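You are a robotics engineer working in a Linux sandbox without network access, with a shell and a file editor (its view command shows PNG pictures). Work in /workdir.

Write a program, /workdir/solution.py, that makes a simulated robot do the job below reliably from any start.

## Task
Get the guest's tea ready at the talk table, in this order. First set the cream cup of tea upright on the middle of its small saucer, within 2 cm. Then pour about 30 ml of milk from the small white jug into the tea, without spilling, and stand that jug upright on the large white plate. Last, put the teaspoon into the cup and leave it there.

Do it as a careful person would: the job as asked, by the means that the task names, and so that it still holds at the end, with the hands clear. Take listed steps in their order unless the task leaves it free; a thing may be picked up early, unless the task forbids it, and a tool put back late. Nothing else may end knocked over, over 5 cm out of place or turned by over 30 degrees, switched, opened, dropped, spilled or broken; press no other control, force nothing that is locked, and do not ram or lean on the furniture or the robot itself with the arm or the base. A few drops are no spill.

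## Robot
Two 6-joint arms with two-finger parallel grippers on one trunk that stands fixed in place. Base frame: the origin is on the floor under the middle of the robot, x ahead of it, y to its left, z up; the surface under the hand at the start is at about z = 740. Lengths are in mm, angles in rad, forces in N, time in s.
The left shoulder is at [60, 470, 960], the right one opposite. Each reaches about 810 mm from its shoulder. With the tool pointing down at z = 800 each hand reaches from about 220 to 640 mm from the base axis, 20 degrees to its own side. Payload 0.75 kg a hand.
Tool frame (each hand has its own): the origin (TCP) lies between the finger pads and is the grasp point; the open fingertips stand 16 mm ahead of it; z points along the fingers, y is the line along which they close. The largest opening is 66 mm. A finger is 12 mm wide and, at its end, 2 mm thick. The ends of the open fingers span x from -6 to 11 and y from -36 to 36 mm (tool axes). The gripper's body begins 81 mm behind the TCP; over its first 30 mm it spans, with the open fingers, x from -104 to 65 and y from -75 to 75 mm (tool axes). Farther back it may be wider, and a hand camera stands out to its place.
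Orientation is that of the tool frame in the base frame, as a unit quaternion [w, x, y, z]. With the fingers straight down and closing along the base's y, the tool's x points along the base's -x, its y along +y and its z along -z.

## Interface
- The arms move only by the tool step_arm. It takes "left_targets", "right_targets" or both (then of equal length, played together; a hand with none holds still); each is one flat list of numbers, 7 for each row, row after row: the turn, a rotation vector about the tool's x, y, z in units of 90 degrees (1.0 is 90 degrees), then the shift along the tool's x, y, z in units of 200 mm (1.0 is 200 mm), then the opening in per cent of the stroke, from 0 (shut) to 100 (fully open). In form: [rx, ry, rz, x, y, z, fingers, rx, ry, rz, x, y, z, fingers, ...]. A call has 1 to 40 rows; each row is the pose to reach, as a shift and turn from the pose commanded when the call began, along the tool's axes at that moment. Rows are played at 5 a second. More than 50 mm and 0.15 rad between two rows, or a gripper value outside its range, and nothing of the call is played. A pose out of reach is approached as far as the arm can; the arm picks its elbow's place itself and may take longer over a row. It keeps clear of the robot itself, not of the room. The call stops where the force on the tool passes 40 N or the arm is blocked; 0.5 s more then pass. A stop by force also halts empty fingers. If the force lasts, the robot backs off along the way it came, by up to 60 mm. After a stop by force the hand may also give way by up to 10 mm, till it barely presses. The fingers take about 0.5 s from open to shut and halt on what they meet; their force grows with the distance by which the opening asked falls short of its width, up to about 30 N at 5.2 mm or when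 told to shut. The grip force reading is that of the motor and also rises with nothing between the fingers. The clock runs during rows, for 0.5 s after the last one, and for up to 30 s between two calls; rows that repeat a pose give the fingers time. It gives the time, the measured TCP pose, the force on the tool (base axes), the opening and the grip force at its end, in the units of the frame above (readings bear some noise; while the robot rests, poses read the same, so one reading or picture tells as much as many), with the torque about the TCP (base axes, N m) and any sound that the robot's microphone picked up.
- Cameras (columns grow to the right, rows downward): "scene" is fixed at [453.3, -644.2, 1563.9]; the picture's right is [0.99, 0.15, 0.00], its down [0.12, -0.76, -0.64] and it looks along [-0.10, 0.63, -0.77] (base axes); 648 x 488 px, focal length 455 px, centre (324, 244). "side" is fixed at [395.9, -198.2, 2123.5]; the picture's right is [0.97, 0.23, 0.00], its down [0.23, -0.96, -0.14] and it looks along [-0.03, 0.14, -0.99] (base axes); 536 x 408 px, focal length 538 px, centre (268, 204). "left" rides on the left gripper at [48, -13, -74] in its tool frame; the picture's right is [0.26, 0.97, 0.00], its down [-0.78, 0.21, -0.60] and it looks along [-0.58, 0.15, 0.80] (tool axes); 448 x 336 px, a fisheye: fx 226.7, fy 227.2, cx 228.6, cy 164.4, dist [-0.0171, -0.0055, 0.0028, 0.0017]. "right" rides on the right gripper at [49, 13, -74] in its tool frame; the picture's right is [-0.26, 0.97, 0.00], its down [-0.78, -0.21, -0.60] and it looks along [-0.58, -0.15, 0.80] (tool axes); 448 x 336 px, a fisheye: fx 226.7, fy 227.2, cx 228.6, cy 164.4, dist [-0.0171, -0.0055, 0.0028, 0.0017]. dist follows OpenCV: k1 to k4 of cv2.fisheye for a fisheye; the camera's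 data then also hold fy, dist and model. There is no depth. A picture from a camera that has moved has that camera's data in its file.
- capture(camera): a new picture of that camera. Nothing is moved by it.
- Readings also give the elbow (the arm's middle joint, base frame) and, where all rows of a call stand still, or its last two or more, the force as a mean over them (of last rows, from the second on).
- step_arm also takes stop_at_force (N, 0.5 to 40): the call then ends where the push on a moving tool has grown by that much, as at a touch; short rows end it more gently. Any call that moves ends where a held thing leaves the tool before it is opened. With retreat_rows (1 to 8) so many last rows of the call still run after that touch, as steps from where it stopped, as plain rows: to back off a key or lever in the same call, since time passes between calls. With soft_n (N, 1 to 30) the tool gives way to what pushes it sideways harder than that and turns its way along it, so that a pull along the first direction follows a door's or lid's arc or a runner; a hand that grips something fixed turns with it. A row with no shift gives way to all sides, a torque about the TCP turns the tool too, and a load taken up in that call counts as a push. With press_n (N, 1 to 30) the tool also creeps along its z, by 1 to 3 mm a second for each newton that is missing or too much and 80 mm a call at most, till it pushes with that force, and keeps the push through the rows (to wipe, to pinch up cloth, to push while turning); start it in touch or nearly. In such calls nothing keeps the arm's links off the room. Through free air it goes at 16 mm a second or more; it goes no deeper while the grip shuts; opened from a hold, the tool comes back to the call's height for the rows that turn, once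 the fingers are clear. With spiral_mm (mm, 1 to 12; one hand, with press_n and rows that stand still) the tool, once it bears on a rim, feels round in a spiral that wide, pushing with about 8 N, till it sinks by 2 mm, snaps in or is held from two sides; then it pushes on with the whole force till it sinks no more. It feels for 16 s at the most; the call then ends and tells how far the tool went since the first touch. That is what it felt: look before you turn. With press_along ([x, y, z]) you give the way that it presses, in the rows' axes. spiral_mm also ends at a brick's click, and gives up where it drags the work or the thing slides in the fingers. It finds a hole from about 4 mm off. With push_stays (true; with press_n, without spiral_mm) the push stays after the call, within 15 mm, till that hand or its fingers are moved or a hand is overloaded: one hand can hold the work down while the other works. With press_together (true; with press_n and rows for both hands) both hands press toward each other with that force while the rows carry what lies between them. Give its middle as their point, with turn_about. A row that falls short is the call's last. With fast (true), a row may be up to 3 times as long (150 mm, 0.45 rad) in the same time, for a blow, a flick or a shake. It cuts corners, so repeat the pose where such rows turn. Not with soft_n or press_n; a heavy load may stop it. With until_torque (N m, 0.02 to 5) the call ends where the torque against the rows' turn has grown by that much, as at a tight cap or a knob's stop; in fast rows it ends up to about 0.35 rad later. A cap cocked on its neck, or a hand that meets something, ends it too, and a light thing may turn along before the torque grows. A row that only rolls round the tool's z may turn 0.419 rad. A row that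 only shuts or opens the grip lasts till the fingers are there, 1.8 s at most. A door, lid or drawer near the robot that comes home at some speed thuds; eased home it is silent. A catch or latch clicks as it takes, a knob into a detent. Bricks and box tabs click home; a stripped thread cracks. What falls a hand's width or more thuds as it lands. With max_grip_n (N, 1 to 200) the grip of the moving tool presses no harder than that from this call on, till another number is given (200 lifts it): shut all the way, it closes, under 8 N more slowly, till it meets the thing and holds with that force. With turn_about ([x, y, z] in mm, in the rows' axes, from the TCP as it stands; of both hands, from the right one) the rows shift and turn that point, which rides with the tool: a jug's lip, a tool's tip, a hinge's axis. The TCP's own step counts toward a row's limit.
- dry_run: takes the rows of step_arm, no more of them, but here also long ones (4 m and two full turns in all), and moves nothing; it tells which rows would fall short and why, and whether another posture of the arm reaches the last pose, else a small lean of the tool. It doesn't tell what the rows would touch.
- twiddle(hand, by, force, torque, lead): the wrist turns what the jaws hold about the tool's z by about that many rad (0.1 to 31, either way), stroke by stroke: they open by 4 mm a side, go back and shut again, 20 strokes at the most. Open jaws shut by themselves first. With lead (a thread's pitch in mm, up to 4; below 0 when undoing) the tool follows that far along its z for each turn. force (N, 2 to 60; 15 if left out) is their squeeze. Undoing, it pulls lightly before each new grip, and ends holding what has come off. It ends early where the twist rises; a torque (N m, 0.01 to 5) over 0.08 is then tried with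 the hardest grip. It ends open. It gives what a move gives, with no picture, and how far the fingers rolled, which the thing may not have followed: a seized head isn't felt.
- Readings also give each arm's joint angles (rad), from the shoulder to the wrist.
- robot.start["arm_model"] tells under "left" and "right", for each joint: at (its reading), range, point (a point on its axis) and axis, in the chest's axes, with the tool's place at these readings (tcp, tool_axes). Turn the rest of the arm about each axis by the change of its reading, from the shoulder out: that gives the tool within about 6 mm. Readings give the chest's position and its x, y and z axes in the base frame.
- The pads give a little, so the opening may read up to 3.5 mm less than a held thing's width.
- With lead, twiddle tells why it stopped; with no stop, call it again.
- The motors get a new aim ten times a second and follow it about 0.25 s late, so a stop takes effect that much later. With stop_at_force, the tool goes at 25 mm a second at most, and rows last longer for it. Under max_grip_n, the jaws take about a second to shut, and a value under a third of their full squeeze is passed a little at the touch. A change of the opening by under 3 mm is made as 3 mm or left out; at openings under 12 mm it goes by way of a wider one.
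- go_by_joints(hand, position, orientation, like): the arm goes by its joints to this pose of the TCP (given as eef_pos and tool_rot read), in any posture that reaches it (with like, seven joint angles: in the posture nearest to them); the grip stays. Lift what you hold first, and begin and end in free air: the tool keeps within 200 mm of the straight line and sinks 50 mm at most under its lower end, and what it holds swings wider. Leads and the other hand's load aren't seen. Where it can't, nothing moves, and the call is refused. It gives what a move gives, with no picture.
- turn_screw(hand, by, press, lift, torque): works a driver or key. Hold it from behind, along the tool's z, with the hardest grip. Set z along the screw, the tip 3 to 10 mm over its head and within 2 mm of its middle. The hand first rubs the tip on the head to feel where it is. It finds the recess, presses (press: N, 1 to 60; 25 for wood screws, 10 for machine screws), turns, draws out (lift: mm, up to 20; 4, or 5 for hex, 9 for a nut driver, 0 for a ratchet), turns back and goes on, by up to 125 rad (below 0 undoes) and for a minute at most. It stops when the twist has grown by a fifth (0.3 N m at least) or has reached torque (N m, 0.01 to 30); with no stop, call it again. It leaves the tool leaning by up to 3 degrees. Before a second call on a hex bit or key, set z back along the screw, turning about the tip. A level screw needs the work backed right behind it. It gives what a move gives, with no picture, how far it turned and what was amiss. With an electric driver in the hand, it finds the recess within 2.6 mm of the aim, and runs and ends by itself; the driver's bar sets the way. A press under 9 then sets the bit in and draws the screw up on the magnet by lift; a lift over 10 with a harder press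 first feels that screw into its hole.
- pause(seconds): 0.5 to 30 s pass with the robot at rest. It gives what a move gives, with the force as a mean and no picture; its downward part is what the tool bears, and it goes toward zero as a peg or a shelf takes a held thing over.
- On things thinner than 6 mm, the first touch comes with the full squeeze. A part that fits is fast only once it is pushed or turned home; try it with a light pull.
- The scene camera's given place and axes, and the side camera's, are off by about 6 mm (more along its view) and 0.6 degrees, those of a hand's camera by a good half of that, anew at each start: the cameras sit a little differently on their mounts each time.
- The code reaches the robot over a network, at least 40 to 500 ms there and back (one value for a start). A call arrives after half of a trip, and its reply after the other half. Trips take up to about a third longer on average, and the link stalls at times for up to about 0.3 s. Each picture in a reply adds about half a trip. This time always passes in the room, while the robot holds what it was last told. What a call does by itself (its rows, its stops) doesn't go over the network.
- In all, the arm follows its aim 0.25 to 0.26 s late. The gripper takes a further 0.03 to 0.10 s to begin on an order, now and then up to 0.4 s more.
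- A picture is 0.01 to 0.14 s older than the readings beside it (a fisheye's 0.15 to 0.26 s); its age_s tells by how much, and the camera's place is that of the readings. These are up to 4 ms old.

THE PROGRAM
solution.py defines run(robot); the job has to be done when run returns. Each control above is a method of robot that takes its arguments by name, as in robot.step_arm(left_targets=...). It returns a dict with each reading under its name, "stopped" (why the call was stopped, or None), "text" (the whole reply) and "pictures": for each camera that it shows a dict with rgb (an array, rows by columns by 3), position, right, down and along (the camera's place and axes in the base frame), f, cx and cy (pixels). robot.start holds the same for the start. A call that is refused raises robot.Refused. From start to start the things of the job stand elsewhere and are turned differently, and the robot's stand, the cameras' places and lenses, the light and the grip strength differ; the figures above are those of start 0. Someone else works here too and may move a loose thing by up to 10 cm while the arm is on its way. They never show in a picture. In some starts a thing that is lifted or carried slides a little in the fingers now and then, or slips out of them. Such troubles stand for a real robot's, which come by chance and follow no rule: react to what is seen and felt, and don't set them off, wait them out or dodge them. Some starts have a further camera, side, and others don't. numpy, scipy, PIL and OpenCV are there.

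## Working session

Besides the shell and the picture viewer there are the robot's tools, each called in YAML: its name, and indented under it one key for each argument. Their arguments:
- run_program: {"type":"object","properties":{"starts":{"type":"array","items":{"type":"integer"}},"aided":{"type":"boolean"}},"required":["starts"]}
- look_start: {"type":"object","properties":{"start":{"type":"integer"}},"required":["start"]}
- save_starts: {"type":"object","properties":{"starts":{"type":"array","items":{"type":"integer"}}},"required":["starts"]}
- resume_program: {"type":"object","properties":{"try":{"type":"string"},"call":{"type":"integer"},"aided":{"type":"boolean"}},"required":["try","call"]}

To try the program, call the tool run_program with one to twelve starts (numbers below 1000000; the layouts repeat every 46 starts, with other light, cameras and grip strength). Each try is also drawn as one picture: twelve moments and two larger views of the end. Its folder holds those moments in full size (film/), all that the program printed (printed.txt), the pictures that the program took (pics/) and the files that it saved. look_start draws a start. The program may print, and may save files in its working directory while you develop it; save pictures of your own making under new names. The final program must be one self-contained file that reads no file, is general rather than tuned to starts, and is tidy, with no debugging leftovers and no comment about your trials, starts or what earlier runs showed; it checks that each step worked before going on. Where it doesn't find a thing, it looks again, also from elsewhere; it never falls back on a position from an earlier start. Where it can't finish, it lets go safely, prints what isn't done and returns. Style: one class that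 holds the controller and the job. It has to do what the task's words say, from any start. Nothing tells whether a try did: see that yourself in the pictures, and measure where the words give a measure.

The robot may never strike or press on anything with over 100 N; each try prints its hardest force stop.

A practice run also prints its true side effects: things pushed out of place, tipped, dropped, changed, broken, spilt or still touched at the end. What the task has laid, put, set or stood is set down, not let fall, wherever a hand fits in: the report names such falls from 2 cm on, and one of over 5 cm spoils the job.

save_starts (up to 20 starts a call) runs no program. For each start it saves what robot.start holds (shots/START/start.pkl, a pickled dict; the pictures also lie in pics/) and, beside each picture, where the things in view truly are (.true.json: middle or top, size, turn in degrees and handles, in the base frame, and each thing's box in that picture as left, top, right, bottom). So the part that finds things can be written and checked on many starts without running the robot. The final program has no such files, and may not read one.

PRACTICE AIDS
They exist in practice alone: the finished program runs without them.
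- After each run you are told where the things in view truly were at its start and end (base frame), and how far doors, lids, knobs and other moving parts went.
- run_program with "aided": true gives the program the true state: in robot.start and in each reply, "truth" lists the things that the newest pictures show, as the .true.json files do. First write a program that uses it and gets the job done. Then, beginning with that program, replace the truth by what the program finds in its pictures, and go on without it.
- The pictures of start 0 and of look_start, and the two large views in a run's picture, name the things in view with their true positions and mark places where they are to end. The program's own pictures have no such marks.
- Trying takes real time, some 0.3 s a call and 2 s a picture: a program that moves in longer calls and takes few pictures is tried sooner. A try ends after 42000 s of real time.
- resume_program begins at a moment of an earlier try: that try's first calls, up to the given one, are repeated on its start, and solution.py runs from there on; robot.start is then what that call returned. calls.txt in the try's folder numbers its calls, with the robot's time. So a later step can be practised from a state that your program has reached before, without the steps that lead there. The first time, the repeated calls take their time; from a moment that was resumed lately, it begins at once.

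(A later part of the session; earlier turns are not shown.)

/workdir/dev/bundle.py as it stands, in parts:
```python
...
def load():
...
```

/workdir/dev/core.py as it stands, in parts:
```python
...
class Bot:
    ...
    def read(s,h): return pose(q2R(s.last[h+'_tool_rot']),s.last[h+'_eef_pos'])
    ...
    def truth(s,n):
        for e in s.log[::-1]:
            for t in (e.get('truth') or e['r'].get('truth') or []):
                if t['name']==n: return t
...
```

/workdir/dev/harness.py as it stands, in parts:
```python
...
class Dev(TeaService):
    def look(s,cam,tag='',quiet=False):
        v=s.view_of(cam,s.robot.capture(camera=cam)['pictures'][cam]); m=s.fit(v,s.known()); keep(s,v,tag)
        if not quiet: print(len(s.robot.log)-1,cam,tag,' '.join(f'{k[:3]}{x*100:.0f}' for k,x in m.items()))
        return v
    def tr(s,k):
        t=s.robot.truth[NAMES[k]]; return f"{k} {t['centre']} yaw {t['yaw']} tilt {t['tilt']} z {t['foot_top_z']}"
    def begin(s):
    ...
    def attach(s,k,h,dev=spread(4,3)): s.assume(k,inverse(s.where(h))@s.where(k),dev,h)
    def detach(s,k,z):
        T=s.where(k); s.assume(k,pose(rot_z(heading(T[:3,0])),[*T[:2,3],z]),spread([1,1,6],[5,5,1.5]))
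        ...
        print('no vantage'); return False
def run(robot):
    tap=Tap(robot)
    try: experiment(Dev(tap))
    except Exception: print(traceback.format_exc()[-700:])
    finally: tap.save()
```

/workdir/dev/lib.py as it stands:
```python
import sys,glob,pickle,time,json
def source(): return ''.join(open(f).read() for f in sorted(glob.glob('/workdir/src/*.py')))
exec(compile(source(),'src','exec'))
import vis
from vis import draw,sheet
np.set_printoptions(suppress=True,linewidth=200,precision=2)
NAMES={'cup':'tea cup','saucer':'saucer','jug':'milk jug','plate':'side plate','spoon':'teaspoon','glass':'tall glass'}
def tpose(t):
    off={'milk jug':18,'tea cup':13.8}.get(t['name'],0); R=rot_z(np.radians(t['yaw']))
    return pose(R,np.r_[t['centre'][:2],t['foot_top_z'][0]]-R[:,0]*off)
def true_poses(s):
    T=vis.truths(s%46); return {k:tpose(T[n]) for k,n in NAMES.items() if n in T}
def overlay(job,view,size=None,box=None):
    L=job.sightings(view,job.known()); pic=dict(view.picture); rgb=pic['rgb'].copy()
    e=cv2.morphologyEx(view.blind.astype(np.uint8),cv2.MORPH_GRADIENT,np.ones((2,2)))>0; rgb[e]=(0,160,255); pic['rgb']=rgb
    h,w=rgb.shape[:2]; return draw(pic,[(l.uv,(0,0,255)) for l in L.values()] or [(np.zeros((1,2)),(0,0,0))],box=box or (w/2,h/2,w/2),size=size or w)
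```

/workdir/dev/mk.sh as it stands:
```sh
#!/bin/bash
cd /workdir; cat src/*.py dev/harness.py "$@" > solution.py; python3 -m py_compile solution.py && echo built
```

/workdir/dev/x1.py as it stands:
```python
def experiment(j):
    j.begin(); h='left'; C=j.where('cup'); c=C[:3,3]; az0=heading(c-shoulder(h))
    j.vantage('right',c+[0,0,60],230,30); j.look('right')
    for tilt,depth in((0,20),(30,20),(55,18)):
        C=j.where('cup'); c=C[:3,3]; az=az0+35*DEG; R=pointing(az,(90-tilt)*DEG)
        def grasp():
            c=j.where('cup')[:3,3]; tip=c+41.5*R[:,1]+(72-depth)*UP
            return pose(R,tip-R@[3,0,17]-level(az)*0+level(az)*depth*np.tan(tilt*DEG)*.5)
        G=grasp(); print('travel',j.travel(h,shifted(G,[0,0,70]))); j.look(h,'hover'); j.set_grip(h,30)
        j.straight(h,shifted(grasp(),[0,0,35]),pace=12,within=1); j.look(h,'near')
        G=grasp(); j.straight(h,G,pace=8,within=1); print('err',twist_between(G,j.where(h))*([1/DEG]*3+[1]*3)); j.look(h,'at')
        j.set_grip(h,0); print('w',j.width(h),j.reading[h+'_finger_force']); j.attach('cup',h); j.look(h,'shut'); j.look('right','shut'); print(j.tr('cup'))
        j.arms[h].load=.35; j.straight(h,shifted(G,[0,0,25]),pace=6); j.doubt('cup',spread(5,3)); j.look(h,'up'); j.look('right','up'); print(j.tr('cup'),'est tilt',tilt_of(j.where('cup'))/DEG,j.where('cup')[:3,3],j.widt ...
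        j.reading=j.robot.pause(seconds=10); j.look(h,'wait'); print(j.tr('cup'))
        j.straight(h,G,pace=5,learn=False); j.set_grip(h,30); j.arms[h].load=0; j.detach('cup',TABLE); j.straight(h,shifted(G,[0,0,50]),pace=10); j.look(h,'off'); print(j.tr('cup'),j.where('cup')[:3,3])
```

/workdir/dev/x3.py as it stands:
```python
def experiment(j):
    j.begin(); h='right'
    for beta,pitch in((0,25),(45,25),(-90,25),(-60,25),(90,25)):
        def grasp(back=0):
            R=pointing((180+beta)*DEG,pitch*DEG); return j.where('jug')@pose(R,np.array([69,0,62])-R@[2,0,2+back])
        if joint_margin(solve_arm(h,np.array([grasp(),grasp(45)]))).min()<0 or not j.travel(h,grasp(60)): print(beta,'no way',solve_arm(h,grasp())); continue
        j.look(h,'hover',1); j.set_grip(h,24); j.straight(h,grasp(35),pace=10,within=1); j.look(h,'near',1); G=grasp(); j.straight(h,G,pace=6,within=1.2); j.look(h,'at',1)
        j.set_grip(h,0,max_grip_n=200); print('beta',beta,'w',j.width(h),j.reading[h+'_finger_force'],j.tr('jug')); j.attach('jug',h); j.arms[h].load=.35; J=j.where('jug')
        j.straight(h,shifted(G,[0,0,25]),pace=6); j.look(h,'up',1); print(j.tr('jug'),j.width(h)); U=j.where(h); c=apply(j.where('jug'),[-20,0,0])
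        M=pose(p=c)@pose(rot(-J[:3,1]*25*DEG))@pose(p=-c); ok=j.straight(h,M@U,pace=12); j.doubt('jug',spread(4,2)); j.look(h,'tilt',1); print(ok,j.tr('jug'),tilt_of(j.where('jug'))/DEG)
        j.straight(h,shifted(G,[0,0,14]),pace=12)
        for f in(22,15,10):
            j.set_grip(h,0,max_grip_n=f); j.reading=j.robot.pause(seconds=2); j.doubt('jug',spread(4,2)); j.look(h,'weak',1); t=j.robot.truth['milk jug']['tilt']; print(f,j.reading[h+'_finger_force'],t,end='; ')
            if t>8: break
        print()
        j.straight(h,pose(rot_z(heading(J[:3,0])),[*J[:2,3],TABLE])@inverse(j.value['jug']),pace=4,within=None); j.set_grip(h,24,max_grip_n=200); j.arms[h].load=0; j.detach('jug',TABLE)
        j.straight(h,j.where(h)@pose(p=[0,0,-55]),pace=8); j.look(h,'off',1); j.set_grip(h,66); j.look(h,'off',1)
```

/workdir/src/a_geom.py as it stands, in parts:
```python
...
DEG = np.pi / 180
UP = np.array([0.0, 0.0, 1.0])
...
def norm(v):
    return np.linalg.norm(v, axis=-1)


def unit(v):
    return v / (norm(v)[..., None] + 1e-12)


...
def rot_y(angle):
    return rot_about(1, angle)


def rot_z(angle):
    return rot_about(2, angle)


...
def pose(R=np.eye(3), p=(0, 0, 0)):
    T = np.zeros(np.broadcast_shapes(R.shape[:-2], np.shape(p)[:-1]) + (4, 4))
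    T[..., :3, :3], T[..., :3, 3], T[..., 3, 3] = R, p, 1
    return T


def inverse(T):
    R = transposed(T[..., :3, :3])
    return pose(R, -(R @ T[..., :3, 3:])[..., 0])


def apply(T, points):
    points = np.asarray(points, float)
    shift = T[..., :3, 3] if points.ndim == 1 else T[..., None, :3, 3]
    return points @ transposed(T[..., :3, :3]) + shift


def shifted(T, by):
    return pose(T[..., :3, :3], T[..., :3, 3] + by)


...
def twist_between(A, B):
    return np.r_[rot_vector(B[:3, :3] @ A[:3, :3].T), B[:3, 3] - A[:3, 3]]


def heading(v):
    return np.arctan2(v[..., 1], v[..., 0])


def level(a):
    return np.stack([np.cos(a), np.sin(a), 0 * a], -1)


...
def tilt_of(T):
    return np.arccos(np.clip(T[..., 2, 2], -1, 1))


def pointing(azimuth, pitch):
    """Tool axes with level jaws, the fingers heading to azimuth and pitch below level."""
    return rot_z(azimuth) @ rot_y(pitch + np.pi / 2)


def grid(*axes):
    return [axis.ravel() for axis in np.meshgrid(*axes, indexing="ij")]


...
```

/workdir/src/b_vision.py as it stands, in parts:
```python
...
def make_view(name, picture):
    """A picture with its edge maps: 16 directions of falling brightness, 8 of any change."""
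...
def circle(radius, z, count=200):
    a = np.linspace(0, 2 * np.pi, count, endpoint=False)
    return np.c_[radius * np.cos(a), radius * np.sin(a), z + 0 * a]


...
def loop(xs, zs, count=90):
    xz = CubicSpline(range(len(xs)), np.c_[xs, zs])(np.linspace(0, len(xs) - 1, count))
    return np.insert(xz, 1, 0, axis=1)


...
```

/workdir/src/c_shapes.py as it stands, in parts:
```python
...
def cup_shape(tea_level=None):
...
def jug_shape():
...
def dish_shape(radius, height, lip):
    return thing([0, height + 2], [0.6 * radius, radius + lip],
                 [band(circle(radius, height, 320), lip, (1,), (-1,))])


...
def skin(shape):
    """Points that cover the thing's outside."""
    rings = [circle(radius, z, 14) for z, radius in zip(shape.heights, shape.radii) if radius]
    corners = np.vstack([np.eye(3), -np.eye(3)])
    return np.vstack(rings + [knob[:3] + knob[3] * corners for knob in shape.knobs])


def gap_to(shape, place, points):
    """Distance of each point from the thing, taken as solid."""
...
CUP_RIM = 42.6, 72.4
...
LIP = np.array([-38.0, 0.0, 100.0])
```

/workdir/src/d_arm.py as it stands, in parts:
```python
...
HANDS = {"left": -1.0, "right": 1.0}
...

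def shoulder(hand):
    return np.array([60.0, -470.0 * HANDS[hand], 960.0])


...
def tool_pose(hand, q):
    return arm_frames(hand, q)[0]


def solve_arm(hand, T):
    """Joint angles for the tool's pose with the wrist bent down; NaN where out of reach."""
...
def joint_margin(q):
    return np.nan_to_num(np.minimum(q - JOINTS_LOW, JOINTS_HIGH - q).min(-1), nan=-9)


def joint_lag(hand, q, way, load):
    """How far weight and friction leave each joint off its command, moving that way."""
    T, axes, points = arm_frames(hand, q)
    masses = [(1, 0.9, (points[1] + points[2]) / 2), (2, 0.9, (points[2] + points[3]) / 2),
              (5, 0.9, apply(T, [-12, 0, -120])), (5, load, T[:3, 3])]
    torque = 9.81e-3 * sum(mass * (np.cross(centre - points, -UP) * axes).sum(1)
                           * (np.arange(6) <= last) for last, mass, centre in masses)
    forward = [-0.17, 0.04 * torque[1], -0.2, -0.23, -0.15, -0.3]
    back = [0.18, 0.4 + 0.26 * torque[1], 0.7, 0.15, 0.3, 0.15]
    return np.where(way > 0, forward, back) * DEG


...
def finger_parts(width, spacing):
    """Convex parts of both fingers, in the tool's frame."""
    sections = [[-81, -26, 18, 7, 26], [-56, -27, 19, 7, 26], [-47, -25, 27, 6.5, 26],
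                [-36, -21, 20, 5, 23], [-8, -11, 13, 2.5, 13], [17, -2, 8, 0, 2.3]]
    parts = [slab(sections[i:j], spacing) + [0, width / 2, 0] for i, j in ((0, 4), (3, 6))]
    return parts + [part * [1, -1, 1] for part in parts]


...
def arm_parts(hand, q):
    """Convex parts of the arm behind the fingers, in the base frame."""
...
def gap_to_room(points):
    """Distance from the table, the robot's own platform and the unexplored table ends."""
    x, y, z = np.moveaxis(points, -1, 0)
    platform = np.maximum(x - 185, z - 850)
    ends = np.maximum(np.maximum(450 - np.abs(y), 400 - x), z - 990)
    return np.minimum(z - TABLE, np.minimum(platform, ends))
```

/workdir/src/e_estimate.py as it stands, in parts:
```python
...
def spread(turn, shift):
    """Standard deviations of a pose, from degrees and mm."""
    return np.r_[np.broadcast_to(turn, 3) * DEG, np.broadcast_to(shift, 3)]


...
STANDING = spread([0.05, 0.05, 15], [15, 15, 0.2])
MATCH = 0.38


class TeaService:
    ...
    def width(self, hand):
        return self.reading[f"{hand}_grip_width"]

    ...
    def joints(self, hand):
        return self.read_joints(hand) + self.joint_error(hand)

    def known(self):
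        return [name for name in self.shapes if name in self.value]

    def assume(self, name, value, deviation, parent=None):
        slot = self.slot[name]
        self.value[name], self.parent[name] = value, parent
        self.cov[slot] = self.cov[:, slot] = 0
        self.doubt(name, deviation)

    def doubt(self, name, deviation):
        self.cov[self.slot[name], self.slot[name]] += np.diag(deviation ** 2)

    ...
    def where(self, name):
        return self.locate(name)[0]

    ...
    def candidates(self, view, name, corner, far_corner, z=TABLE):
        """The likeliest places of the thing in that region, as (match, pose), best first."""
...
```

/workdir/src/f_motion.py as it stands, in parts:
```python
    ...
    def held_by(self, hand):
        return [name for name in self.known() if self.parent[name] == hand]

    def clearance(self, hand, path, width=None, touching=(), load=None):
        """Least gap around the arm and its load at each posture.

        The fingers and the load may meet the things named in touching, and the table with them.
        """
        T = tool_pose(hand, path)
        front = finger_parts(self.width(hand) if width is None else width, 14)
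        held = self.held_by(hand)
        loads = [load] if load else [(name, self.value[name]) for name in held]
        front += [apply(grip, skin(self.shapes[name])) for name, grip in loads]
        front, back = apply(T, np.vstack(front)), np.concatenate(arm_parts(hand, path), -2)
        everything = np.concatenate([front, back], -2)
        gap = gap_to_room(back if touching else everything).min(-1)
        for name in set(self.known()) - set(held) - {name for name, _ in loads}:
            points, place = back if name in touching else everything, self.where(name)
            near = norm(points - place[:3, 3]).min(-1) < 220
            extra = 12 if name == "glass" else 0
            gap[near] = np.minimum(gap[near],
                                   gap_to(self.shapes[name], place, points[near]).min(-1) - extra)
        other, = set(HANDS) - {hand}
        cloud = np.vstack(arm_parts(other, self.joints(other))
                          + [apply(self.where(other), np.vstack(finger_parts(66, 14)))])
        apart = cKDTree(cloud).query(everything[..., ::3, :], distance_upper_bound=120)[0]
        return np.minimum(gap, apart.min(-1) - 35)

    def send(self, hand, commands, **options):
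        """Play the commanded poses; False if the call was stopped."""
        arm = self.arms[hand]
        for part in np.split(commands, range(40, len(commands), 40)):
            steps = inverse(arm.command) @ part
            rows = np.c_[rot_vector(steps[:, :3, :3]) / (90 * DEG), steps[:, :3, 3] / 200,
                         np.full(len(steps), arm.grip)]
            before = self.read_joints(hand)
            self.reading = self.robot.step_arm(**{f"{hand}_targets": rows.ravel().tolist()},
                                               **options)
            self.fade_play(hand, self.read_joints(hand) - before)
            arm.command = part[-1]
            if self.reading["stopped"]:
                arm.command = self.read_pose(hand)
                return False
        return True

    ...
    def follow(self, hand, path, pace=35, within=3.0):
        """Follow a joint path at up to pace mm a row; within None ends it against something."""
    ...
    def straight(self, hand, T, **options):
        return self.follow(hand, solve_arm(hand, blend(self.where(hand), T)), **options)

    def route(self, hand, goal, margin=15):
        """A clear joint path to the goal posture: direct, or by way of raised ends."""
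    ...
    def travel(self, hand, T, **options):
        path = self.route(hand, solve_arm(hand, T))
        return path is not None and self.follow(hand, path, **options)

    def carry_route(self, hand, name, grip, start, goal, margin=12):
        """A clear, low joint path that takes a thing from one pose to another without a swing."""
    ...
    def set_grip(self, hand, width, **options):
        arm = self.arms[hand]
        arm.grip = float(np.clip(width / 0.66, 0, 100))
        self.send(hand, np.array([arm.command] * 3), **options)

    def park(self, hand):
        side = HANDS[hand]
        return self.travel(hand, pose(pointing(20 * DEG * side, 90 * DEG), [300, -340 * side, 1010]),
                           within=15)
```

View /workdir/start0/pics/000_scene.png

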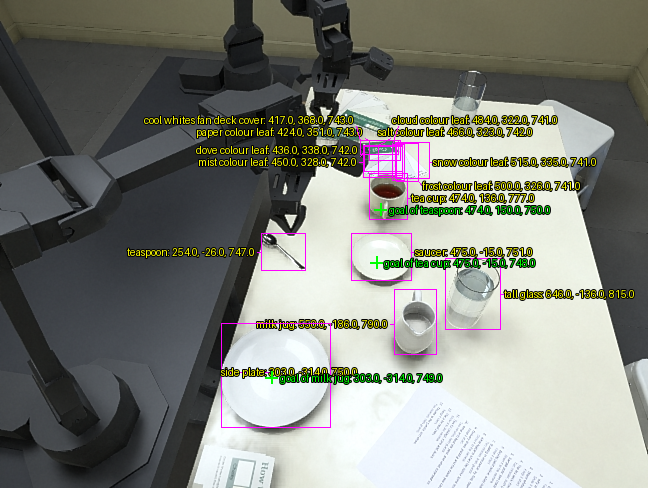

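```bash
cd /workdir/dev && export OMP_NUM_THREADS=1 && cat > u5.py <<'EOF'
from lib import *
jug,cup,sau=jug_shape(),cup_shape(),dish_shape(64.8,16.3,.35)
h=loop([33.2, 55.8, 70.3, 64.5, 48.5, 27.7], [33.4, 37.5, 62, 80.1, 87.5, 82.1],200); print(h[h[:,2].argmax()], h[120:190:6,[0,2]].T)
dense=np.vstack([circle(np.interp(z,jug.heights,jug.radii),z,60) for z in range(0,99,2)]+[LIP[None]])
for t in range(0,95,6):
    o=f'{t:3d}'
    for d in (10,16,22,40,60,80):
        R=rot_y(-t*DEG)
        for hh in range(4,150):
            T=pose(R,np.array([d,0,72.4+hh])-R@LIP); pts=apply(T,dense)
            if pts[:,2].min()>7 and gap_to(cup,pose(rot_z(np.pi)),pts).min()>8 and gap_to(sau,pose(p=[0,0,-5]),pts).min()>8: break
        o+=f'  d{d}:{hh:3d}'
    print(o)
# capacity against tilt (inner wall = outer - 2.5)
x,y,z=grid(np.arange(-36,36,.5)+.25,np.arange(-36,36,1.)+.5,np.arange(4,100,.5)+.25); ins=np.hypot(x,y)<np.interp(z,jug.heights,jug.radii)-2.5; P=np.c_[x,y,z][ins]
print([(l,round((P[:,2]<l).sum()*.25/1000)) for l in range(30,90,5)])
print([(t,round((((P-LIP)@rot_y(-t*DEG).T)[:,2]<0).sum()*.25/1000)) for t in range(25,95,5)])
EOF
python3 u5.py; cd ..; python3 - <<'EOF'
import json,glob
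print(open(glob.glob('/workdir/shots/0/pics/*scene*.true.json')[0]).read()[:2500])
EOF
```

```text
[46.19  0.   87.59] [[64.31 62.29 60.12 57.79 55.32 52.72 50.   47.16 44.22 41.18 38.06 34.86]
 [80.29 82.09 83.64 84.96 86.02 86.82 87.34 87.57 87.51 87.15 86.47 85.46]]
  0  d10:107  d16:107  d22:107  d40:104  d60: 47  d80: 35
  6  d10:105  d16:105  d22:105  d40: 80  d60: 33  d80: 33
 12  d10:103  d16:102  d22: 96  d40: 42  d60: 31  d80: 31
 18  d10: 95  d16: 88  d22: 79  d40: 27  d60: 27  d80: 27
 24  d10: 81  d16: 74  d22: 66  d40: 22  d60: 22  d80: 22
 30  d10: 68  d16: 62  d22: 50  d40: 16  d60: 16  d80: 16
 36  d10: 58  d16: 49  d22: 36  d40: 10  d60: 10  d80: 10
 42  d10: 47  d16: 37  d22: 27  d40:  7  d60:  4  d80:  4
 48  d10: 37  d16: 29  d22: 21  d40:  7  d60:  4  d80:  4
 54  d10: 29  d16: 23  d22: 16  d40:  7  d60:  4  d80:  4
 60  d10: 23  d16: 17  d22: 12  d40:  7  d60:  4  d80:  4
 66  d10: 17  d16: 13  d22:  9  d40:  7  d60:  4  d80:  4
 72  d10: 13  d16:  9  d22:  7  d40:  7  d60:  4  d80:  4
 78  d10:  8  d16:  7  d22:  7  d40:  7  d60:  4  d80:  4
 84  d10:  7  d16:  7  d22:  7  d40:  7  d60:  4  d80:  4
 90  d10:  7  d16:  7  d22:  7  d40:  7  d60:  4  d80:  4
[(30, 77), (35, 95), (40, 113), (45, 132), (50, 149), (55, 165), (60, 180), (65, 194), (70, 207), (75, 219), (80, 230), (85, 242)]
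[(25, 235), (30, 225), (35, 212), (40, 197), (45, 178), (50, 154), (55, 127), (60, 97), (65, 70), (70, 45), (75, 24), (80, 9), (85, 1), (90, 0)]
{"time_s": 0.0, "things": [{"name": "tea cup", "centre": [474.0, 136.0, 777.0], "size": [117.0, 87.0, 73.0], "yaw": -90.0, "tilt": 0, "foot_top_z": [740.0, 813.0], "box": [369, 173, 407, 219]}, {"name": "saucer", "centre": [475.0, -15.0, 751.0], "size": [132.0, 129.0, 21.0], "yaw": 10.0, "tilt": 0, "foot_top_z": [740.0, 761.0], "box": [351, 233, 411, 280]}, {"name": "milk jug", "centre": [550.0, -186.0, 790.0], "size": [115.0, 75.0, 100.0], "yaw": 90.0, "tilt": 0, "foot_top_z": [740.0, 840.0], "handles": [[549.0, -133.0, 804.0]], "box": [394, 289, 436, 354]}, {"name": "side plate", "centre": [303.0, -314.0, 750.0], "size": [200.0, 197.0, 20.0], "yaw": -90.0, "tilt": 0, "foot_top_z": [740.0, 760.0], "box": [221, 323, 330, 427]}, {"name": "teaspoon", "centre": [254.0, -26.0, 747.0], "size": [140.0, 29.0, 14.0], "yaw": 145.0, "tilt": 0, "foot_top_z": [740.0, 754.0], "handles": [[270.0, -37.0, 747.0]], "box": [261, 233, 305, 270]}, {"name": "mist colour leaf", "centre": [450.0, 328.0, 742.0], "handles": [[420.0, 267.0, 742.0]], "moves": "turns", "axis": [0.0, -0.01, 1.0], "pivot": [477.0, 384.0, 742.0], "now": 0.0, "shut_open": [0.0, 360.0], "box": [363, 145, 402, 177]}, {"name": "dove colour leaf", "centre": [436.0, 338.0, 742.0], "handles": [[390.0, 287.0, 742.0]], "moves": "turns", "axis": [0.0, -0.01, 1.0], "pivot": [477.0, 384.0, 743.0], "now": 0.0, "shut_open": [0.0, 360.0], "box": [364, 146, 402, 171]}, {"name": "salt colour leaf", "centre": [466.0, 323.0, 742.0], "handles": [[454.0, 256.0, 741.0]], "moves": "turns", "axis": [0.0, -0.01, 1.0], "pivot": [477.0, 384.0, 742.0], "now": 0.0, "shut_open": [0.0, 360.0], "box": [378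, 145, 402, 175]}, {"name": "paper colour leaf", "centre": [424.0, 351.0, 743.0], "handles": [[367.0, 315.0, 743.0]], "moves": "turns", "axis": [0.0, -0.01, 1.0], "pivot": [477.0, 384.0, 743.0], "now": 0.0, "shut_open": [0.0, 360.0], "box": [369, 140, 400, 160]}, {"name": "cloud colour leaf", "centre": [484.0, 322.0, 741.0], "handles": [[491.0, 255.0, 741.0]], "moves": "turns", "axis": [0.0, -0.01, 1.0], "pivot": [477.0, 384.0, 742.0], "now": 0.0, "shut_open": [0.0, 360.0], "box": [392, 144, 404, 180]}, {"name": "cool whites fan deck cover", "centre": [417.0, 368.0, 743.0], "handles": [[352.0, 350.0, 743.0]], "moves": "turns", "axis": [0.0, -0.01, 1.0], "pivot": [477.0, 384.0, 743.0], "now": 0.0, "shut_open": [0.0, 360.0], "box": [360, 140, 398, 154]}, {"name": "cool whites fan deck", "centre": [417.0, 368.0, 743.0], "size": [148.0, 
```

```bash
cd /workdir
cat > src/d2_grips.py <<'EOF'


# ---------------------------------------------------------------- grasps and goals
# Grasps are tool poses in a thing's frame. Goals are tables of its poses: options by steps.

PAD = np.array([3.0, 0.0, 17.0])


def grasps(poses, way_out, cost, opening, widths, mass):
    """A family of grasps, each with the hand's camera on either side."""
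    way_out, cost = np.broadcast_to(way_out, (len(poses), 3)), np.broadcast_to(cost, len(poses))
    return [Record(pose=T @ pose(rot_z(roll)), way_out=way, cost=price, opening=opening,
                   widths=widths, mass=mass)
            for T, way, price in zip(poses, way_out, cost) for roll in (0, np.pi)]


def wall_pinches(radius, rim, sectors, leans, opening, mass):
    """One finger inside the vessel and one outside; the more they lean, the less deep."""
    around, lean = grid(np.r_[sectors, -sectors] * DEG, np.unique(np.r_[leans, -leans]) * DEG)
    R = pointing(around + np.pi / 2, np.pi / 2 - lean)
    depth = np.interp(np.abs(lean), [25 * DEG, 45 * DEG], [20, 14])[:, None]
    tip = (radius * level(around) + (rim - depth) * UP
           + level(around + np.pi / 2) * depth * np.tan(lean)[:, None] / 2)
    return grasps(pose(R, tip - R @ PAD), UP, 0.5 * (np.abs(lean) - 15 * DEG) ** 2, opening,
                  (2.0, 10.0), mass)


def handle_pinches():
    """Across the top of the jug's handle, one finger through its loop."""
    side, pitch = grid(np.r_[-120:-59:10, 60:121:10] * DEG, np.arange(25, 66, 10) * DEG)
    z = pointing(np.pi + side, pitch)[:, :, 2]
    y = unit(np.cross(z, [1.0, 0, 0]))
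    R = np.stack([np.cross(y, z), y, z], -1)
    cost = 0.5 * (np.abs(side) - np.pi / 2) ** 2 + 0.2 * (pitch - 40 * DEG) ** 2
    return grasps(pose(R, [47.5, 0, 87.5] - R @ [2, 0, 0]), -z, cost, 30, (6.0, 15.0), 0.37)


def stem_pinches():
    """Across the spoon's handle, with the fingertips just clear of the table."""
    lean = np.arange(-30, 31, 10) * DEG
    R = pointing(0 * lean, np.pi / 2 - lean)
    tip = np.c_[-28 + 0 * lean, 0 * lean, 0.8 + 5 * np.abs(np.sin(lean))]
    return grasps(pose(R, tip - R @ PAD), UP, 0.5 * lean ** 2, 26, (1.5, 9.0), 0.02)


def all_round(place, steps, count=36):
    """The steps, given beside the origin, set about the place at every heading."""
    return pose(rot_z(np.arange(count) * 2 * np.pi / count), place)[:, None] @ steps


def standing(place, hover):
    return all_round(place, pose(p=[hover * UP, 0 * UP]))


def pouring(tilt):
    """The jug's pose at each tilt about the cup's foot, its lip coming in low over the rim."""
    tilts, out, up = np.array([[0, 12, 24, 36, 48, 60, 72, 90], [80, 56, 34, 22, 18, 16, 16, 16],
                               [40, 48, 50, 42, 30, 19, 12, 10]])
    lip = PchipInterpolator(tilts * DEG, np.c_[out, 0 * out, CUP_RIM[1] + up])(tilt)
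    return pose(rot_y(-tilt), lip - rot_y(-tilt) @ LIP)


POUR_TILTS = np.arange(0, 79, 6) * DEG
GRASPS = dict(cup=wall_pinches(41.5, CUP_RIM[1], np.arange(40, 180, 10), np.r_[10:41:10, 45], 30, 0.35),
              jug=handle_pinches(), spoon=stem_pinches())
JUG_SHIFTING = wall_pinches(28.5, LIP[2], np.arange(55, 130, 10), np.arange(0, 41, 10), 22, 0.37)
SEATS = dict(cup=("saucer", 5.0), jug=("plate", 6.0))
EOF
cat > src/g_plan.py <<'EOF'

    # ------------------------------------------------------------ planning

    def approach(self, grasp, place, backs):
        """Tool poses at these distances short of the grasp."""
        return place @ shifted(grasp.pose, np.multiply.outer(backs, grasp.way_out))

    def way_to(self, hand, name, grip, start, goal, touching=()):
        """The easiest of the goal's options for this grip: carrying path and the steps' poses."""
        q = solve_arm(hand, goal @ inverse(grip))
        ease = path_margin(q)
        effort = np.abs(np.nan_to_num(q[:, 0] - solve_arm(hand, start @ inverse(grip)))).sum(1)
        tried = 0
        for i in np.argsort(0.06 * effort - np.minimum(ease, 0.3)):
            if ease[i] < 0 or tried == 3:
                continue
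            if self.clearance(hand, q[i], 12, touching, (name, grip)).min() > 4:
                path, tried = self.carry_route(hand, name, grip, start, goal[i, 0]), tried + 1
                if path is not None:
                    return Record(path=path, steps=goal[i], postures=q[i])
        return None

    def plan(self, name, place, family, goals, tries=25):
        """A hand and a grasp that take the thing from place through each goal in turn."""
        options = []
        for hand in HANDS:
            q = solve_arm(hand, np.array([self.approach(grasp, place, np.array([65, 30, 0]))
                                          for grasp in family]))
            ease, poses = path_margin(q), np.array([grasp.pose for grasp in family])
            for goal, _ in goals:
                able = ease > 0
                reach = path_margin(solve_arm(hand, goal @ poses[able, None, None])).max(1)
                ease[able] = np.minimum(ease[able], reach)
            options += [(grasp.cost - min(margin, 0.3), hand, grasp, path)
                        for grasp, margin, path in zip(family, ease, q) if margin > 0]
        for _, hand, grasp, path in sorted(options, key=lambda option: option[0]):
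            if self.clearance(hand, path, grasp.opening, [name], instead={name: place}).min() < 8:
                continue
            ways, start = [], shifted(place, LIFT * UP)
            for goal, touching in goals:
                ways.append(self.way_to(hand, name, inverse(grasp.pose), start, goal, touching))
                if not ways[-1]:
                    break
                start = ways[-1].steps[0]
            if all(ways):
                return Record(hand=hand, grasp=grasp, ways=ways, place=place)
            tries -= 1
            if not tries:
                break
        return None

    def vantage(self, hand, target, distance=230, pitch=55 * DEG, avoid=None):
        """Bring the hand's camera to a free view of the target, clear of the points to avoid."""
        azimuth, dip, far = grid(np.arange(36) * 10 * DEG, pitch + np.arange(-20, 21, 10) * DEG,
                                 distance * np.array([1, 1.25, 1.6]))
        R, mount = pointing(azimuth, dip), self.value[f"{hand} camera"]
        ray = R @ unit(mount[:3, 2] + 0.25 * UP)
        T = pose(R, target - R @ mount[:3, 3] - far[:, None] * ray)
        q = solve_arm(hand, T)
        cost = (2 * far / distance + 2 * np.abs(np.arcsin(-ray[:, 2]) - pitch)
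                + 0.3 * np.abs(np.nan_to_num(q) - self.joints(hand)).sum(1))
        order = [i for i in np.argsort(cost) if joint_margin(q[i]) > 0.1]
        others = cKDTree(np.vstack([self.cloud(other_than(hand))] + ([] if avoid is None else [avoid])))
        for i in order:
            sight = target - np.linspace(0.3, 1, 12)[:, None] * far[i] * ray[i]
            body = np.vstack(arm_parts(hand, q[i]) + [apply(T[i], np.vstack(finger_parts(66, 14)))])
            if (others.query(sight)[0].min() > 30 and others.query(body)[0].min() > 45
                    and self.clearance(hand, q[i][None])[0] > 25):
                path = self.route(hand, q[i])
                if path is not None:
                    return self.follow(hand, path, within=8)
        return False
EOF
python3 - <<'EOF'
import re
p='/workdir/src/f_motion.py'; s=open(p).read()
old=s[s.index("    def clearance("):s.index("    def send(")]
new='''    def cloud(self, hand, path=None, load=None):
        """Points on the arm and its load, as it stands or along a path."""
        path = self.joints(hand)[None] if path is None else path
        loads = [load] if load else [(name, self.value[name]) for name in self.held_by(hand)]
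        front = finger_parts(66, 14) + [apply(grip, skin(self.shapes[name])) for name, grip in loads]
        parts = arm_parts(hand, path) + [apply(tool_pose(hand, path), np.vstack(front))]
        return np.concatenate(parts, -2).reshape(-1, 3)

    def clearance(self, hand, path, width=None, touching=(), load=None, instead=None):
        """Least gap around the arm and its load at each posture.

        The fingers and the load may meet the things named in touching, the table among them.
        Things in instead are taken to be at the poses given there.
        """
        front = finger_parts(self.width(hand) if width is None else width, 14)
        held = self.held_by(hand)
        loads = [load] if load else [(name, self.value[name]) for name in held]
        front += [apply(grip, skin(self.shapes[name])) for name, grip in loads]
        front = apply(tool_pose(hand, path), np.vstack(front))
        back = np.concatenate(arm_parts(hand, path), -2)
        everything = np.concatenate([front, back], -2)
        gap = gap_to_room(back if touching else everything).min(-1)
        for name in set(self.known()) - set(held) - {name for name, _ in loads}:
            points = back if name in touching else everything
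            place = (instead or {}).get(name, self.where(name))
            near = norm(points - place[:3, 3]).min(-1) < 220
            extra = 12 if name == "glass" else 0
            gap[near] = np.minimum(gap[near],
                                   gap_to(self.shapes[name], place, points[near]).min(-1) - extra)
        other = cKDTree(self.cloud(other_than(hand)))
        apart = other.query(everything[..., ::3, :], distance_upper_bound=120)[0]
        return np.minimum(gap, apart.min(-1) - 30)

'''
s=s.replace(old,new); open(p,'w').write(s)
p='/workdir/src/d_arm.py'; s=open(p).read()
s=s.replace('''def shoulder(hand):''','''def other_than(hand):
    return "left" if hand == "right" else "right"


def shoulder(hand):''')
s=s.replace('''def joint_lag(''','''def path_margin(q):
    """The least joint margin along each path; negative where the wrist would flip."""
    jump = np.nan_to_num(np.abs(np.diff(q, axis=-2))).max((-1, -2), initial=0)
    return np.where(jump < 0.7, joint_margin(q).min(-1), -9)


def joint_lag(''')
open(p,'w').write(s)
p='/workdir/src/e_estimate.py'; s=open(p).read()
s=s.replace("MATCH = 0.38\n","MATCH = 0.38\nLIFT = 14.0\n"); open(p,'w').write(s)
EOF
mv src/d2_grips.py src/d_grips.py; ls src
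cat > dev/u6.py <<'EOF'
from lib import *
def mk(s):
    TP=true_poses(s); r=pickle.load(open(f'/workdir/shots/{s}/start.pkl','rb')); j=TeaService(Record(start=r)); j.reading=dict(r)
    for h,sd in HANDS.items(): j.reading[h+'_joint angles']=np.insert(solve_arm(h,pose(pointing(.35*sd,np.pi/2),[300,-340*sd,1010])),2,0)
    if 'glass' not in TP: TP['glass']=j.candidates(make_view('scene',r['pictures']['scene']),'glass',(600,-250),(800,-30))[0][1]
    for n,T in TP.items(): j.assume(n,T,STANDING)
    return j,TP
def desc(p):
    if not p: return 'NONE'
    z=p.grasp.pose[:3,2]; return f"{p.hand[0]} az{heading(z)/DEG:4.0f} p{np.arcsin(-z[2])/DEG:3.0f} m"+','.join(f'{joint_margin(w.postures).min():.2f}' for w in p.ways)
if __name__=='__main__':
  for s in eval(sys.argv[1]):
    j,TP=mk(s); t=time.time(); seat=TP['saucer'][:3,3]+5*UP
    p=j.plan('cup',TP['cup'],GRASPS['cup'],[(standing(seat,26),['saucer'])]); o=f'{s:2d} cup {desc(p)} {time.time()-t:.1f}s'; t=time.time()
    j.assume('cup',p.ways[0].steps[-1] if p else pose(rot_z(-1.57),seat),STANDING)
    p=j.plan('jug',TP['jug'],GRASPS['jug'],[(all_round(seat,pouring(POUR_TILTS)),()),(standing(TP['plate'][:3,3]+6*UP,28),['plate'])]); print(o,f'| jug {desc(p)} {time.time()-t:.1f}s',flush=True)
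EOF
cd dev; export OMP_NUM_THREADS=1; python3 u6.py "range(18)" > /tmp/a & python3 u6.py "range(18,36)" > /tmp/b; wait; cat /tmp/a /tmp/b
```

```text
a_geom.py
b_vision.py
c_shapes.py
d_arm.py
d_grips.py
e_estimate.py
f_motion.py
g_plan.py
 0 cup l az -10 p 60 m0.18 0.1s | jug r az-100 p 55 m0.28,0.57 0.2s
 1 cup l az  -0 p 60 m0.24 0.1s | jug r az-100 p 45 m0.18,0.46 0.2s
 2 cup l az  30 p 70 m0.27 0.1s | jug r az -90 p 55 m0.27,0.40 0.2s
 3 cup l az -50 p 60 m0.24 0.1s | jug r az -70 p 55 m0.13,0.45 0.2s
 4 cup l az  20 p 50 m0.02 0.1s | jug r az-100 p 55 m0.06,0.42 0.2s
 5 cup l az -50 p 50 m0.04 0.1s | jug r az-110 p 45 m0.21,0.50 0.2s
 6 cup r az 180 p 60 m0.31 0.1s | jug r az-110 p 65 m0.30,0.53 0.2s
 7 cup NONE 0.0s | jug r az-110 p 45 m0.09,0.32 0.1s
 8 cup l az  30 p 50 m0.10 0.0s | jug r az-110 p 65 m0.08,0.59 0.2s
 9 cup l az -20 p 60 m0.20 0.1s | jug r az -90 p 45 m0.12,0.44 0.3s
10 cup l az -50 p 50 m0.16 0.1s | jug r az  90 p 25 m0.01,0.48 0.1s
11 cup l az -50 p 70 m0.24 0.1s | jug NONE 0.0s
12 cup l az -40 p 70 m0.27 0.1s | jug NONE 0.0s
13 cup l az  10 p 60 m0.06 0.1s | jug NONE 0.1s
14 cup r az 180 p 60 m0.31 0.1s | jug r az  90 p 65 m0.30,0.31 0.1s
15 cup l az  -0 p 50 m0.13 0.1s | jug r az-100 p 35 m0.04,0.32 0.2s
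16 cup l az -40 p 60 m0.06 0.1s | jug r az -90 p 55 m0.12,0.54 0.2s
17 cup l az -10 p 50 m0.08 0.1s | jug r az -60 p 65 m0.10,0.63 0.4s
18 cup l az -20 p 60 m0.19 0.1s | jug r az -90 p 65 m0.37,0.65 0.2s
19 cup l az -50 p 70 m0.34 0.1s | jug NONE 0.0s
20 cup l az -50 p 60 m0.24 0.1s | jug r az-100 p 45 m0.15,0.51 0.2s
21 cup l az  -0 p 50 m0.18 0.1s | jug r az  90 p 65 m0.15,0.69 0.1s
22 cup l az 130 p 50 m0.17 0.1s | jug NONE 0.0s
23 cup l az -50 p 70 m0.16 0.1s | jug r az  90 p 25 m0.28,0.49 0.1s
24 cup l az -50 p 70 m0.33 0.1s | jug NONE 0.0s
25 cup l az -50 p 70 m0.19 0.1s | jug r az  90 p 25 m0.33,0.22 0.1s
26 cup l az -40 p 60 m0.05 0.1s | jug NONE 0.0s
27 cup l az -50 p 70 m0.19 0.1s | jug NONE 0.1s
28 cup l az -50 p 60 m0.19 0.1s | jug NONE 0.3s
29 cup l az -50 p 50 m0.19 0.1s | jug r az 100 p 65 m0.36,0.70 0.1s
30 cup r az 170 p 60 m0.30 0.1s | jug r az  90 p 65 m0.33,0.67 0.1s
31 cup l az 130 p 60 m0.31 0.1s | jug r az 110 p 45 m0.20,0.32 0.1s
32 cup l az -50 p 60 m0.25 0.1s | jug r az 100 p 55 m0.24,0.52 0.1s
33 cup l az 130 p 60 m0.28 0.1s | jug r az  70 p 55 m0.15,0.31 0.1s
34 cup l az -50 p 60 m0.13 0.1s | jug r az-100 p 45 m0.12,0.41 0.1s
35 cup l az  -0 p 60 m0.19 0.1s | jug NONE 0.2s
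```

```bash
cd /workdir && cat > dev/x4.py <<'EOF'
def err(j,h,G): return twist_between(G,j.where(h))*([1/DEG]*3+[1]*3)
def take(j,k,p):
    h,g=p.hand,p.grasp; A=lambda b:j.approach(g,j.where(k),b)
    print(k,'travel',j.travel(h,A(65))); j.look(h,'hover',1); j.set_grip(h,g.opening)
    j.straight(h,A(30),pace=10,within=1.2); j.look(h,'near',1); G=A(0); j.straight(h,G,pace=6,within=1.2); j.look(h,'at',1); print('err',err(j,h,A(0)))
    j.set_grip(h,0); print('w',j.width(h),j.reading[h+'_finger_force'],j.tr(k)); j.attach(k,h); j.arms[h].load=g.mass
    j.straight(h,shifted(G,LIFT*UP),pace=5); j.look(h,'up'); print(j.tr(k),'est tilt',tilt_of(j.where(k))/DEG)
def put(j,k,h,g,onto,hover):
    seat=lambda:j.where(onto)[:3,3]+SEATS[k][1]*UP
    w=j.way_to(h,k,j.value[k],j.where(k),standing(seat(),hover),[onto]); print('carry',j.follow(h,w.path,pace=14)); j.doubt(k,spread(2,1.5)); j.look(h,'over'); print(j.tr(k))
    goal=pose(w.steps[-1][:3,:3],seat()-1*UP); j.straight(h,goal@inverse(j.value[k]),pace=4,within=None); j.doubt(k,spread(2,1.5)); j.look(h,'down',1); print(j.tr(k),j.where(k)[:3,3])
    j.set_grip(h,g.opening); j.arms[h].load=0; j.detach(k,seat()[2]); j.look(h,'open',1); print(j.tr(k),j.where(k)[:3,3])
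    j.straight(h,shifted(j.where(h),55*(j.where(k)[:3,:3]@g.way_out)),pace=8); j.look(h,'off',1); print(j.tr(k),j.where(k)[:3,3]); j.set_grip(h,66)
def experiment(j):
    j.begin()
    p=j.plan('cup',j.where('cup'),GRASPS['cup'],[(standing(j.where('saucer')[:3,3]+5*UP,26),['saucer'])]); take(j,'cup',p); put(j,'cup',p.hand,p.grasp,'saucer',26); j.park(p.hand)
    seat=j.where('cup')[:3,3]; goal=all_round(seat,pouring(POUR_TILTS))
    p=j.plan('jug',j.where('jug'),GRASPS['jug'],[(goal,()),(standing(j.where('plate')[:3,3]+6*UP,28),['plate'])]); h=p.hand; o=other_than(h)
    print('vantage',j.vantage(o,seat+55*UP,190,42*DEG,j.cloud(h,p.ways[0].postures,('jug',inverse(p.grasp.pose))))); j.look(o,'tea')
    take(j,'jug',p); j.shapes['cup']=cup_shape()
    w=j.way_to(h,'jug',j.value['jug'],j.where('jug'),all_round(j.where('cup')[:3,3],pouring(POUR_TILTS))); j.follow(h,w.path,pace=14); F=w.steps[0]@inverse(pouring(0.))
    def go(a,b,pace): return j.follow(h,solve_arm(h,F@pouring(np.linspace(a,b,12)*DEG)@inverse(j.value['jug'])),pace=pace,within=9)
    a=0
    for b in(20,30,36,40,42,44,46,48,50,52,54,56,58):
        go(a,b,14 if b<35 else 6); a=b; j.doubt('jug',spread(1.5,1)); j.look(o,'pour',1); t=j.robot.truth['milk jug']; print(b,t['tilt'],round(tilt_of(j.where('jug'))/DEG,1),end='; ')
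        if b in(30,44,50,56): j.look(h,'pour',1)
        if b in(50,): j.look('scene','pour',1)
    print(j.robot.truth['milk jug'],j.robot.truth['tea cup'])
    go(a,0,16); j.look(o,'after',1); j.doubt('jug',spread(2,1.5)); j.look(h,'after'); put(j,'jug',h,p.grasp,'plate',28); j.park(h)
EOF
dev/mk.sh dev/x4.py
```

```text
built
```

run_program:
  starts: [0]
  aided: true

```text
start 0: the program ran to its end; ended at 70 s after 36 calls; force stops 0; side effects: none; picture: runs/010_start0/film.png
truly, at the start (base frame, mm): tea cup middle [474.0, 136.0, 777.0], turned -90.0 degrees; saucer middle [475.0, -15.0, 751.0], turned 10.0 degrees; milk jug middle [550.0, -186.0, 790.0], turned 90.0 degrees; side plate middle [303.0, -314.0, 750.0], turned -90.0 degrees; teaspoon middle [254.0, -26.0, 747.0], turned 145.0 degrees; mist colour leaf middle [450.0, 328.0, 742.0], turned to 0.0 degrees (shut 0.0, open 360.0); dove colour leaf middle [436.0, 338.0, 742.0], turned to 0.0 degrees (shut 0.0, open 360.0); salt colour leaf middle [466.0, 323.0, 742.0], turned to 0.0 degrees (shut 0.0, open 360.0); paper colour leaf middle [424.0, 351.0, 743.0], turned to 0.0 degrees (shut 0.0, open 360.0); cloud colour leaf middle [484.0, 322.0, 741.0], turned to 0.0 degrees (shut 0.0, open 360.0); cool whites fan deck cover middle [417.0, 368.0, 743.0], turned to 0.0 degrees (shut 0.0, open 360.0); cool whites fan deck middle [417.0, 368.0, 743.0], turned -165.0 degrees; frost colour leaf middle [500.0, 326.0, 741.0], turned to -0.0 degrees (shut 0.0, open 360.0); tall glass middle [646.0, -136.0, 815.0], turned -90.0 degrees; snow colour leaf middle [515.0, 335.0, 741.0], turned to -0.0 degrees (shut 0.0, open 360.0); salt colour leaf middle [307.0, 414.0,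 747.0], turned to 0.0 degrees (shut 0.0, open 360.0)
truly, at the end (base frame, mm): tea cup middle [485.0, -27.0, 782.0], turned -60.0 degrees; saucer middle [475.0, -15.0, 751.0], turned 10.0 degrees; milk jug middle [550.0, -186.0, 790.0], turned 90.0 degrees; side plate middle [303.0, -314.0, 750.0], turned -90.0 degrees; teaspoon middle [254.0, -26.0, 747.0], turned 145.0 degrees; mixed whites fan deck cover middle [307.0, 415.0, 747.0], turned to 0.0 degrees (shut 0.0, open 360.0); chalk colour leaf middle [307.0, 414.0, 744.0], turned to 0.0 degrees (shut 0.0, open 360.0); almond colour leaf middle [307.0, 414.0, 743.0], turned to 0.0 degrees (shut 0.0, open 360.0); oat milk colour leaf middle [307.0, 414.0, 742.0], turned to 0.0 degrees (shut 0.0, open 360.0); mixed whites fan deck middle [307.0, 415.0, 745.0], turned 180.0 degrees; cool whites fan deck cover middle [417.0, 368.0, 743.0], turned to 0.0 degrees (shut 0.0, open 360.0); paper colour leaf middle [424.0, 351.0, 743.0], turned to 0.0 degrees (shut 0.0, open 360.0); dove colour leaf middle [436.0, 338.0, 742.0], turned to 0.0 degrees (shut 0.0, open 360.0); mist colour leaf middle [450.0, 328.0, 742.0], turned to 0.0 degrees (shut 0.0, open 360.0); warm whites fan deck cover middle [389.0, 486.0, 744.0], turned to 0.0 degrees (shut 0.0, open 360.0); salt colour leaf middle [466.0, 323.0, 742.0], turned to 0.0 degrees (shut 0.0, open 360.0)
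truly, parts that move: mist colour leaf turns from 0 (shut) to 360 (open) degrees: 0 at the start, 0 to 0 on the way, 0 at the end; dove colour leaf turns from 0 (shut) to 360 (open) degrees: 0 at the start, 0 to 0 on the way, 0 at the end; salt colour leaf turns from 0 (shut) to 360 (open) degrees: 0 at the start, 0 to 0 on the way, 0 at the end; paper colour leaf turns from 0 (shut) to 360 (open) degrees: 0 at the start, 0 to 0 on the way, 0 at the end; cloud colour leaf turns from 0 (shut) to 360 (open) degrees: 0 at the start, 0 to 0 on the way, 0 at the end; cool whites fan deck cover turns from 0 (shut) to 360 (open) degrees: 0 at the start, 0 to 0 on the way, 0 at the end; frost colour leaf turns from 0 (shut) to 360 (open) degrees: -0 at the start, -0 to -0 on the way, -0 at the end; snow colour leaf turns from 0 (shut) to 360 (open) degrees: -0 at the start, -0 to -0 on the way, -0 at the end
cup travel True
err [-0.3 -0.1  0.3  0.8  0.4 -0.9]
w 6.2 29.8 cup [475.0, 138.0, 777.0] yaw -94.0 tilt 1 z [739.0, 815.0]
24 left up cup57 sau82
cup [477.0, 138.0, 790.0] yaw -95.0 tilt 5 z [748.0, 832.0] est tilt 3.9328668504253566
carry True
27 left over cup63 sau22 pla79
cup [482.0, -29.0, 807.0] yaw -60.0 tilt 1 z [769.0, 844.0]
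cup [485.0, -27.0, 782.0] yaw -60.0 tilt 0 z [745.0, 819.0] [477.6 -15.4 745.1]
cup [485.0, -27.0, 782.0] yaw -60.0 tilt 0 z [745.0, 818.0] [477.6 -14.6 745.1]
cup [485.0, -27.0, 782.0] yaw -60.0 tilt 0 z [745.0, 818.0] [477.1 -15.1 745. ]
Traceback (most recent call last):
  File "solution.py", line 1163, in run
    try: experiment(Dev(tap))
         ~~~~~~~~~~^^^^^^^^^^
  File "solution.py", line 1184, in experiment
    print('vantage',j.vantage(o,seat+55*UP,190,42*DEG,j.cloud(h,p.ways[0].postures,('jug',inverse(p.grasp.pose))))); j.look(o,'tea')
                    ~~~~~~~~~^^^^^^^^^^^^^^^^^^^^^^^^^^^^^^^^^^^^^^^^^^^^^^^^^^^^^^^^^^^^^^^^^^^^^^^^^^^^^^^^^^^^^
TypeError: Dev.vantage() takes from 3 to 5 positional arguments but 6 were given
```

```bash
cd /workdir && python3 - <<'EOF'
p='dev/harness.py'; s=open(p).read(); a=s.index("    def vantage("); b=s.index("def run(robot)"); open(p,'w').write(s[:a]+s[b:])
EOF
dev/mk.sh dev/x4.py
```

```text
built
```

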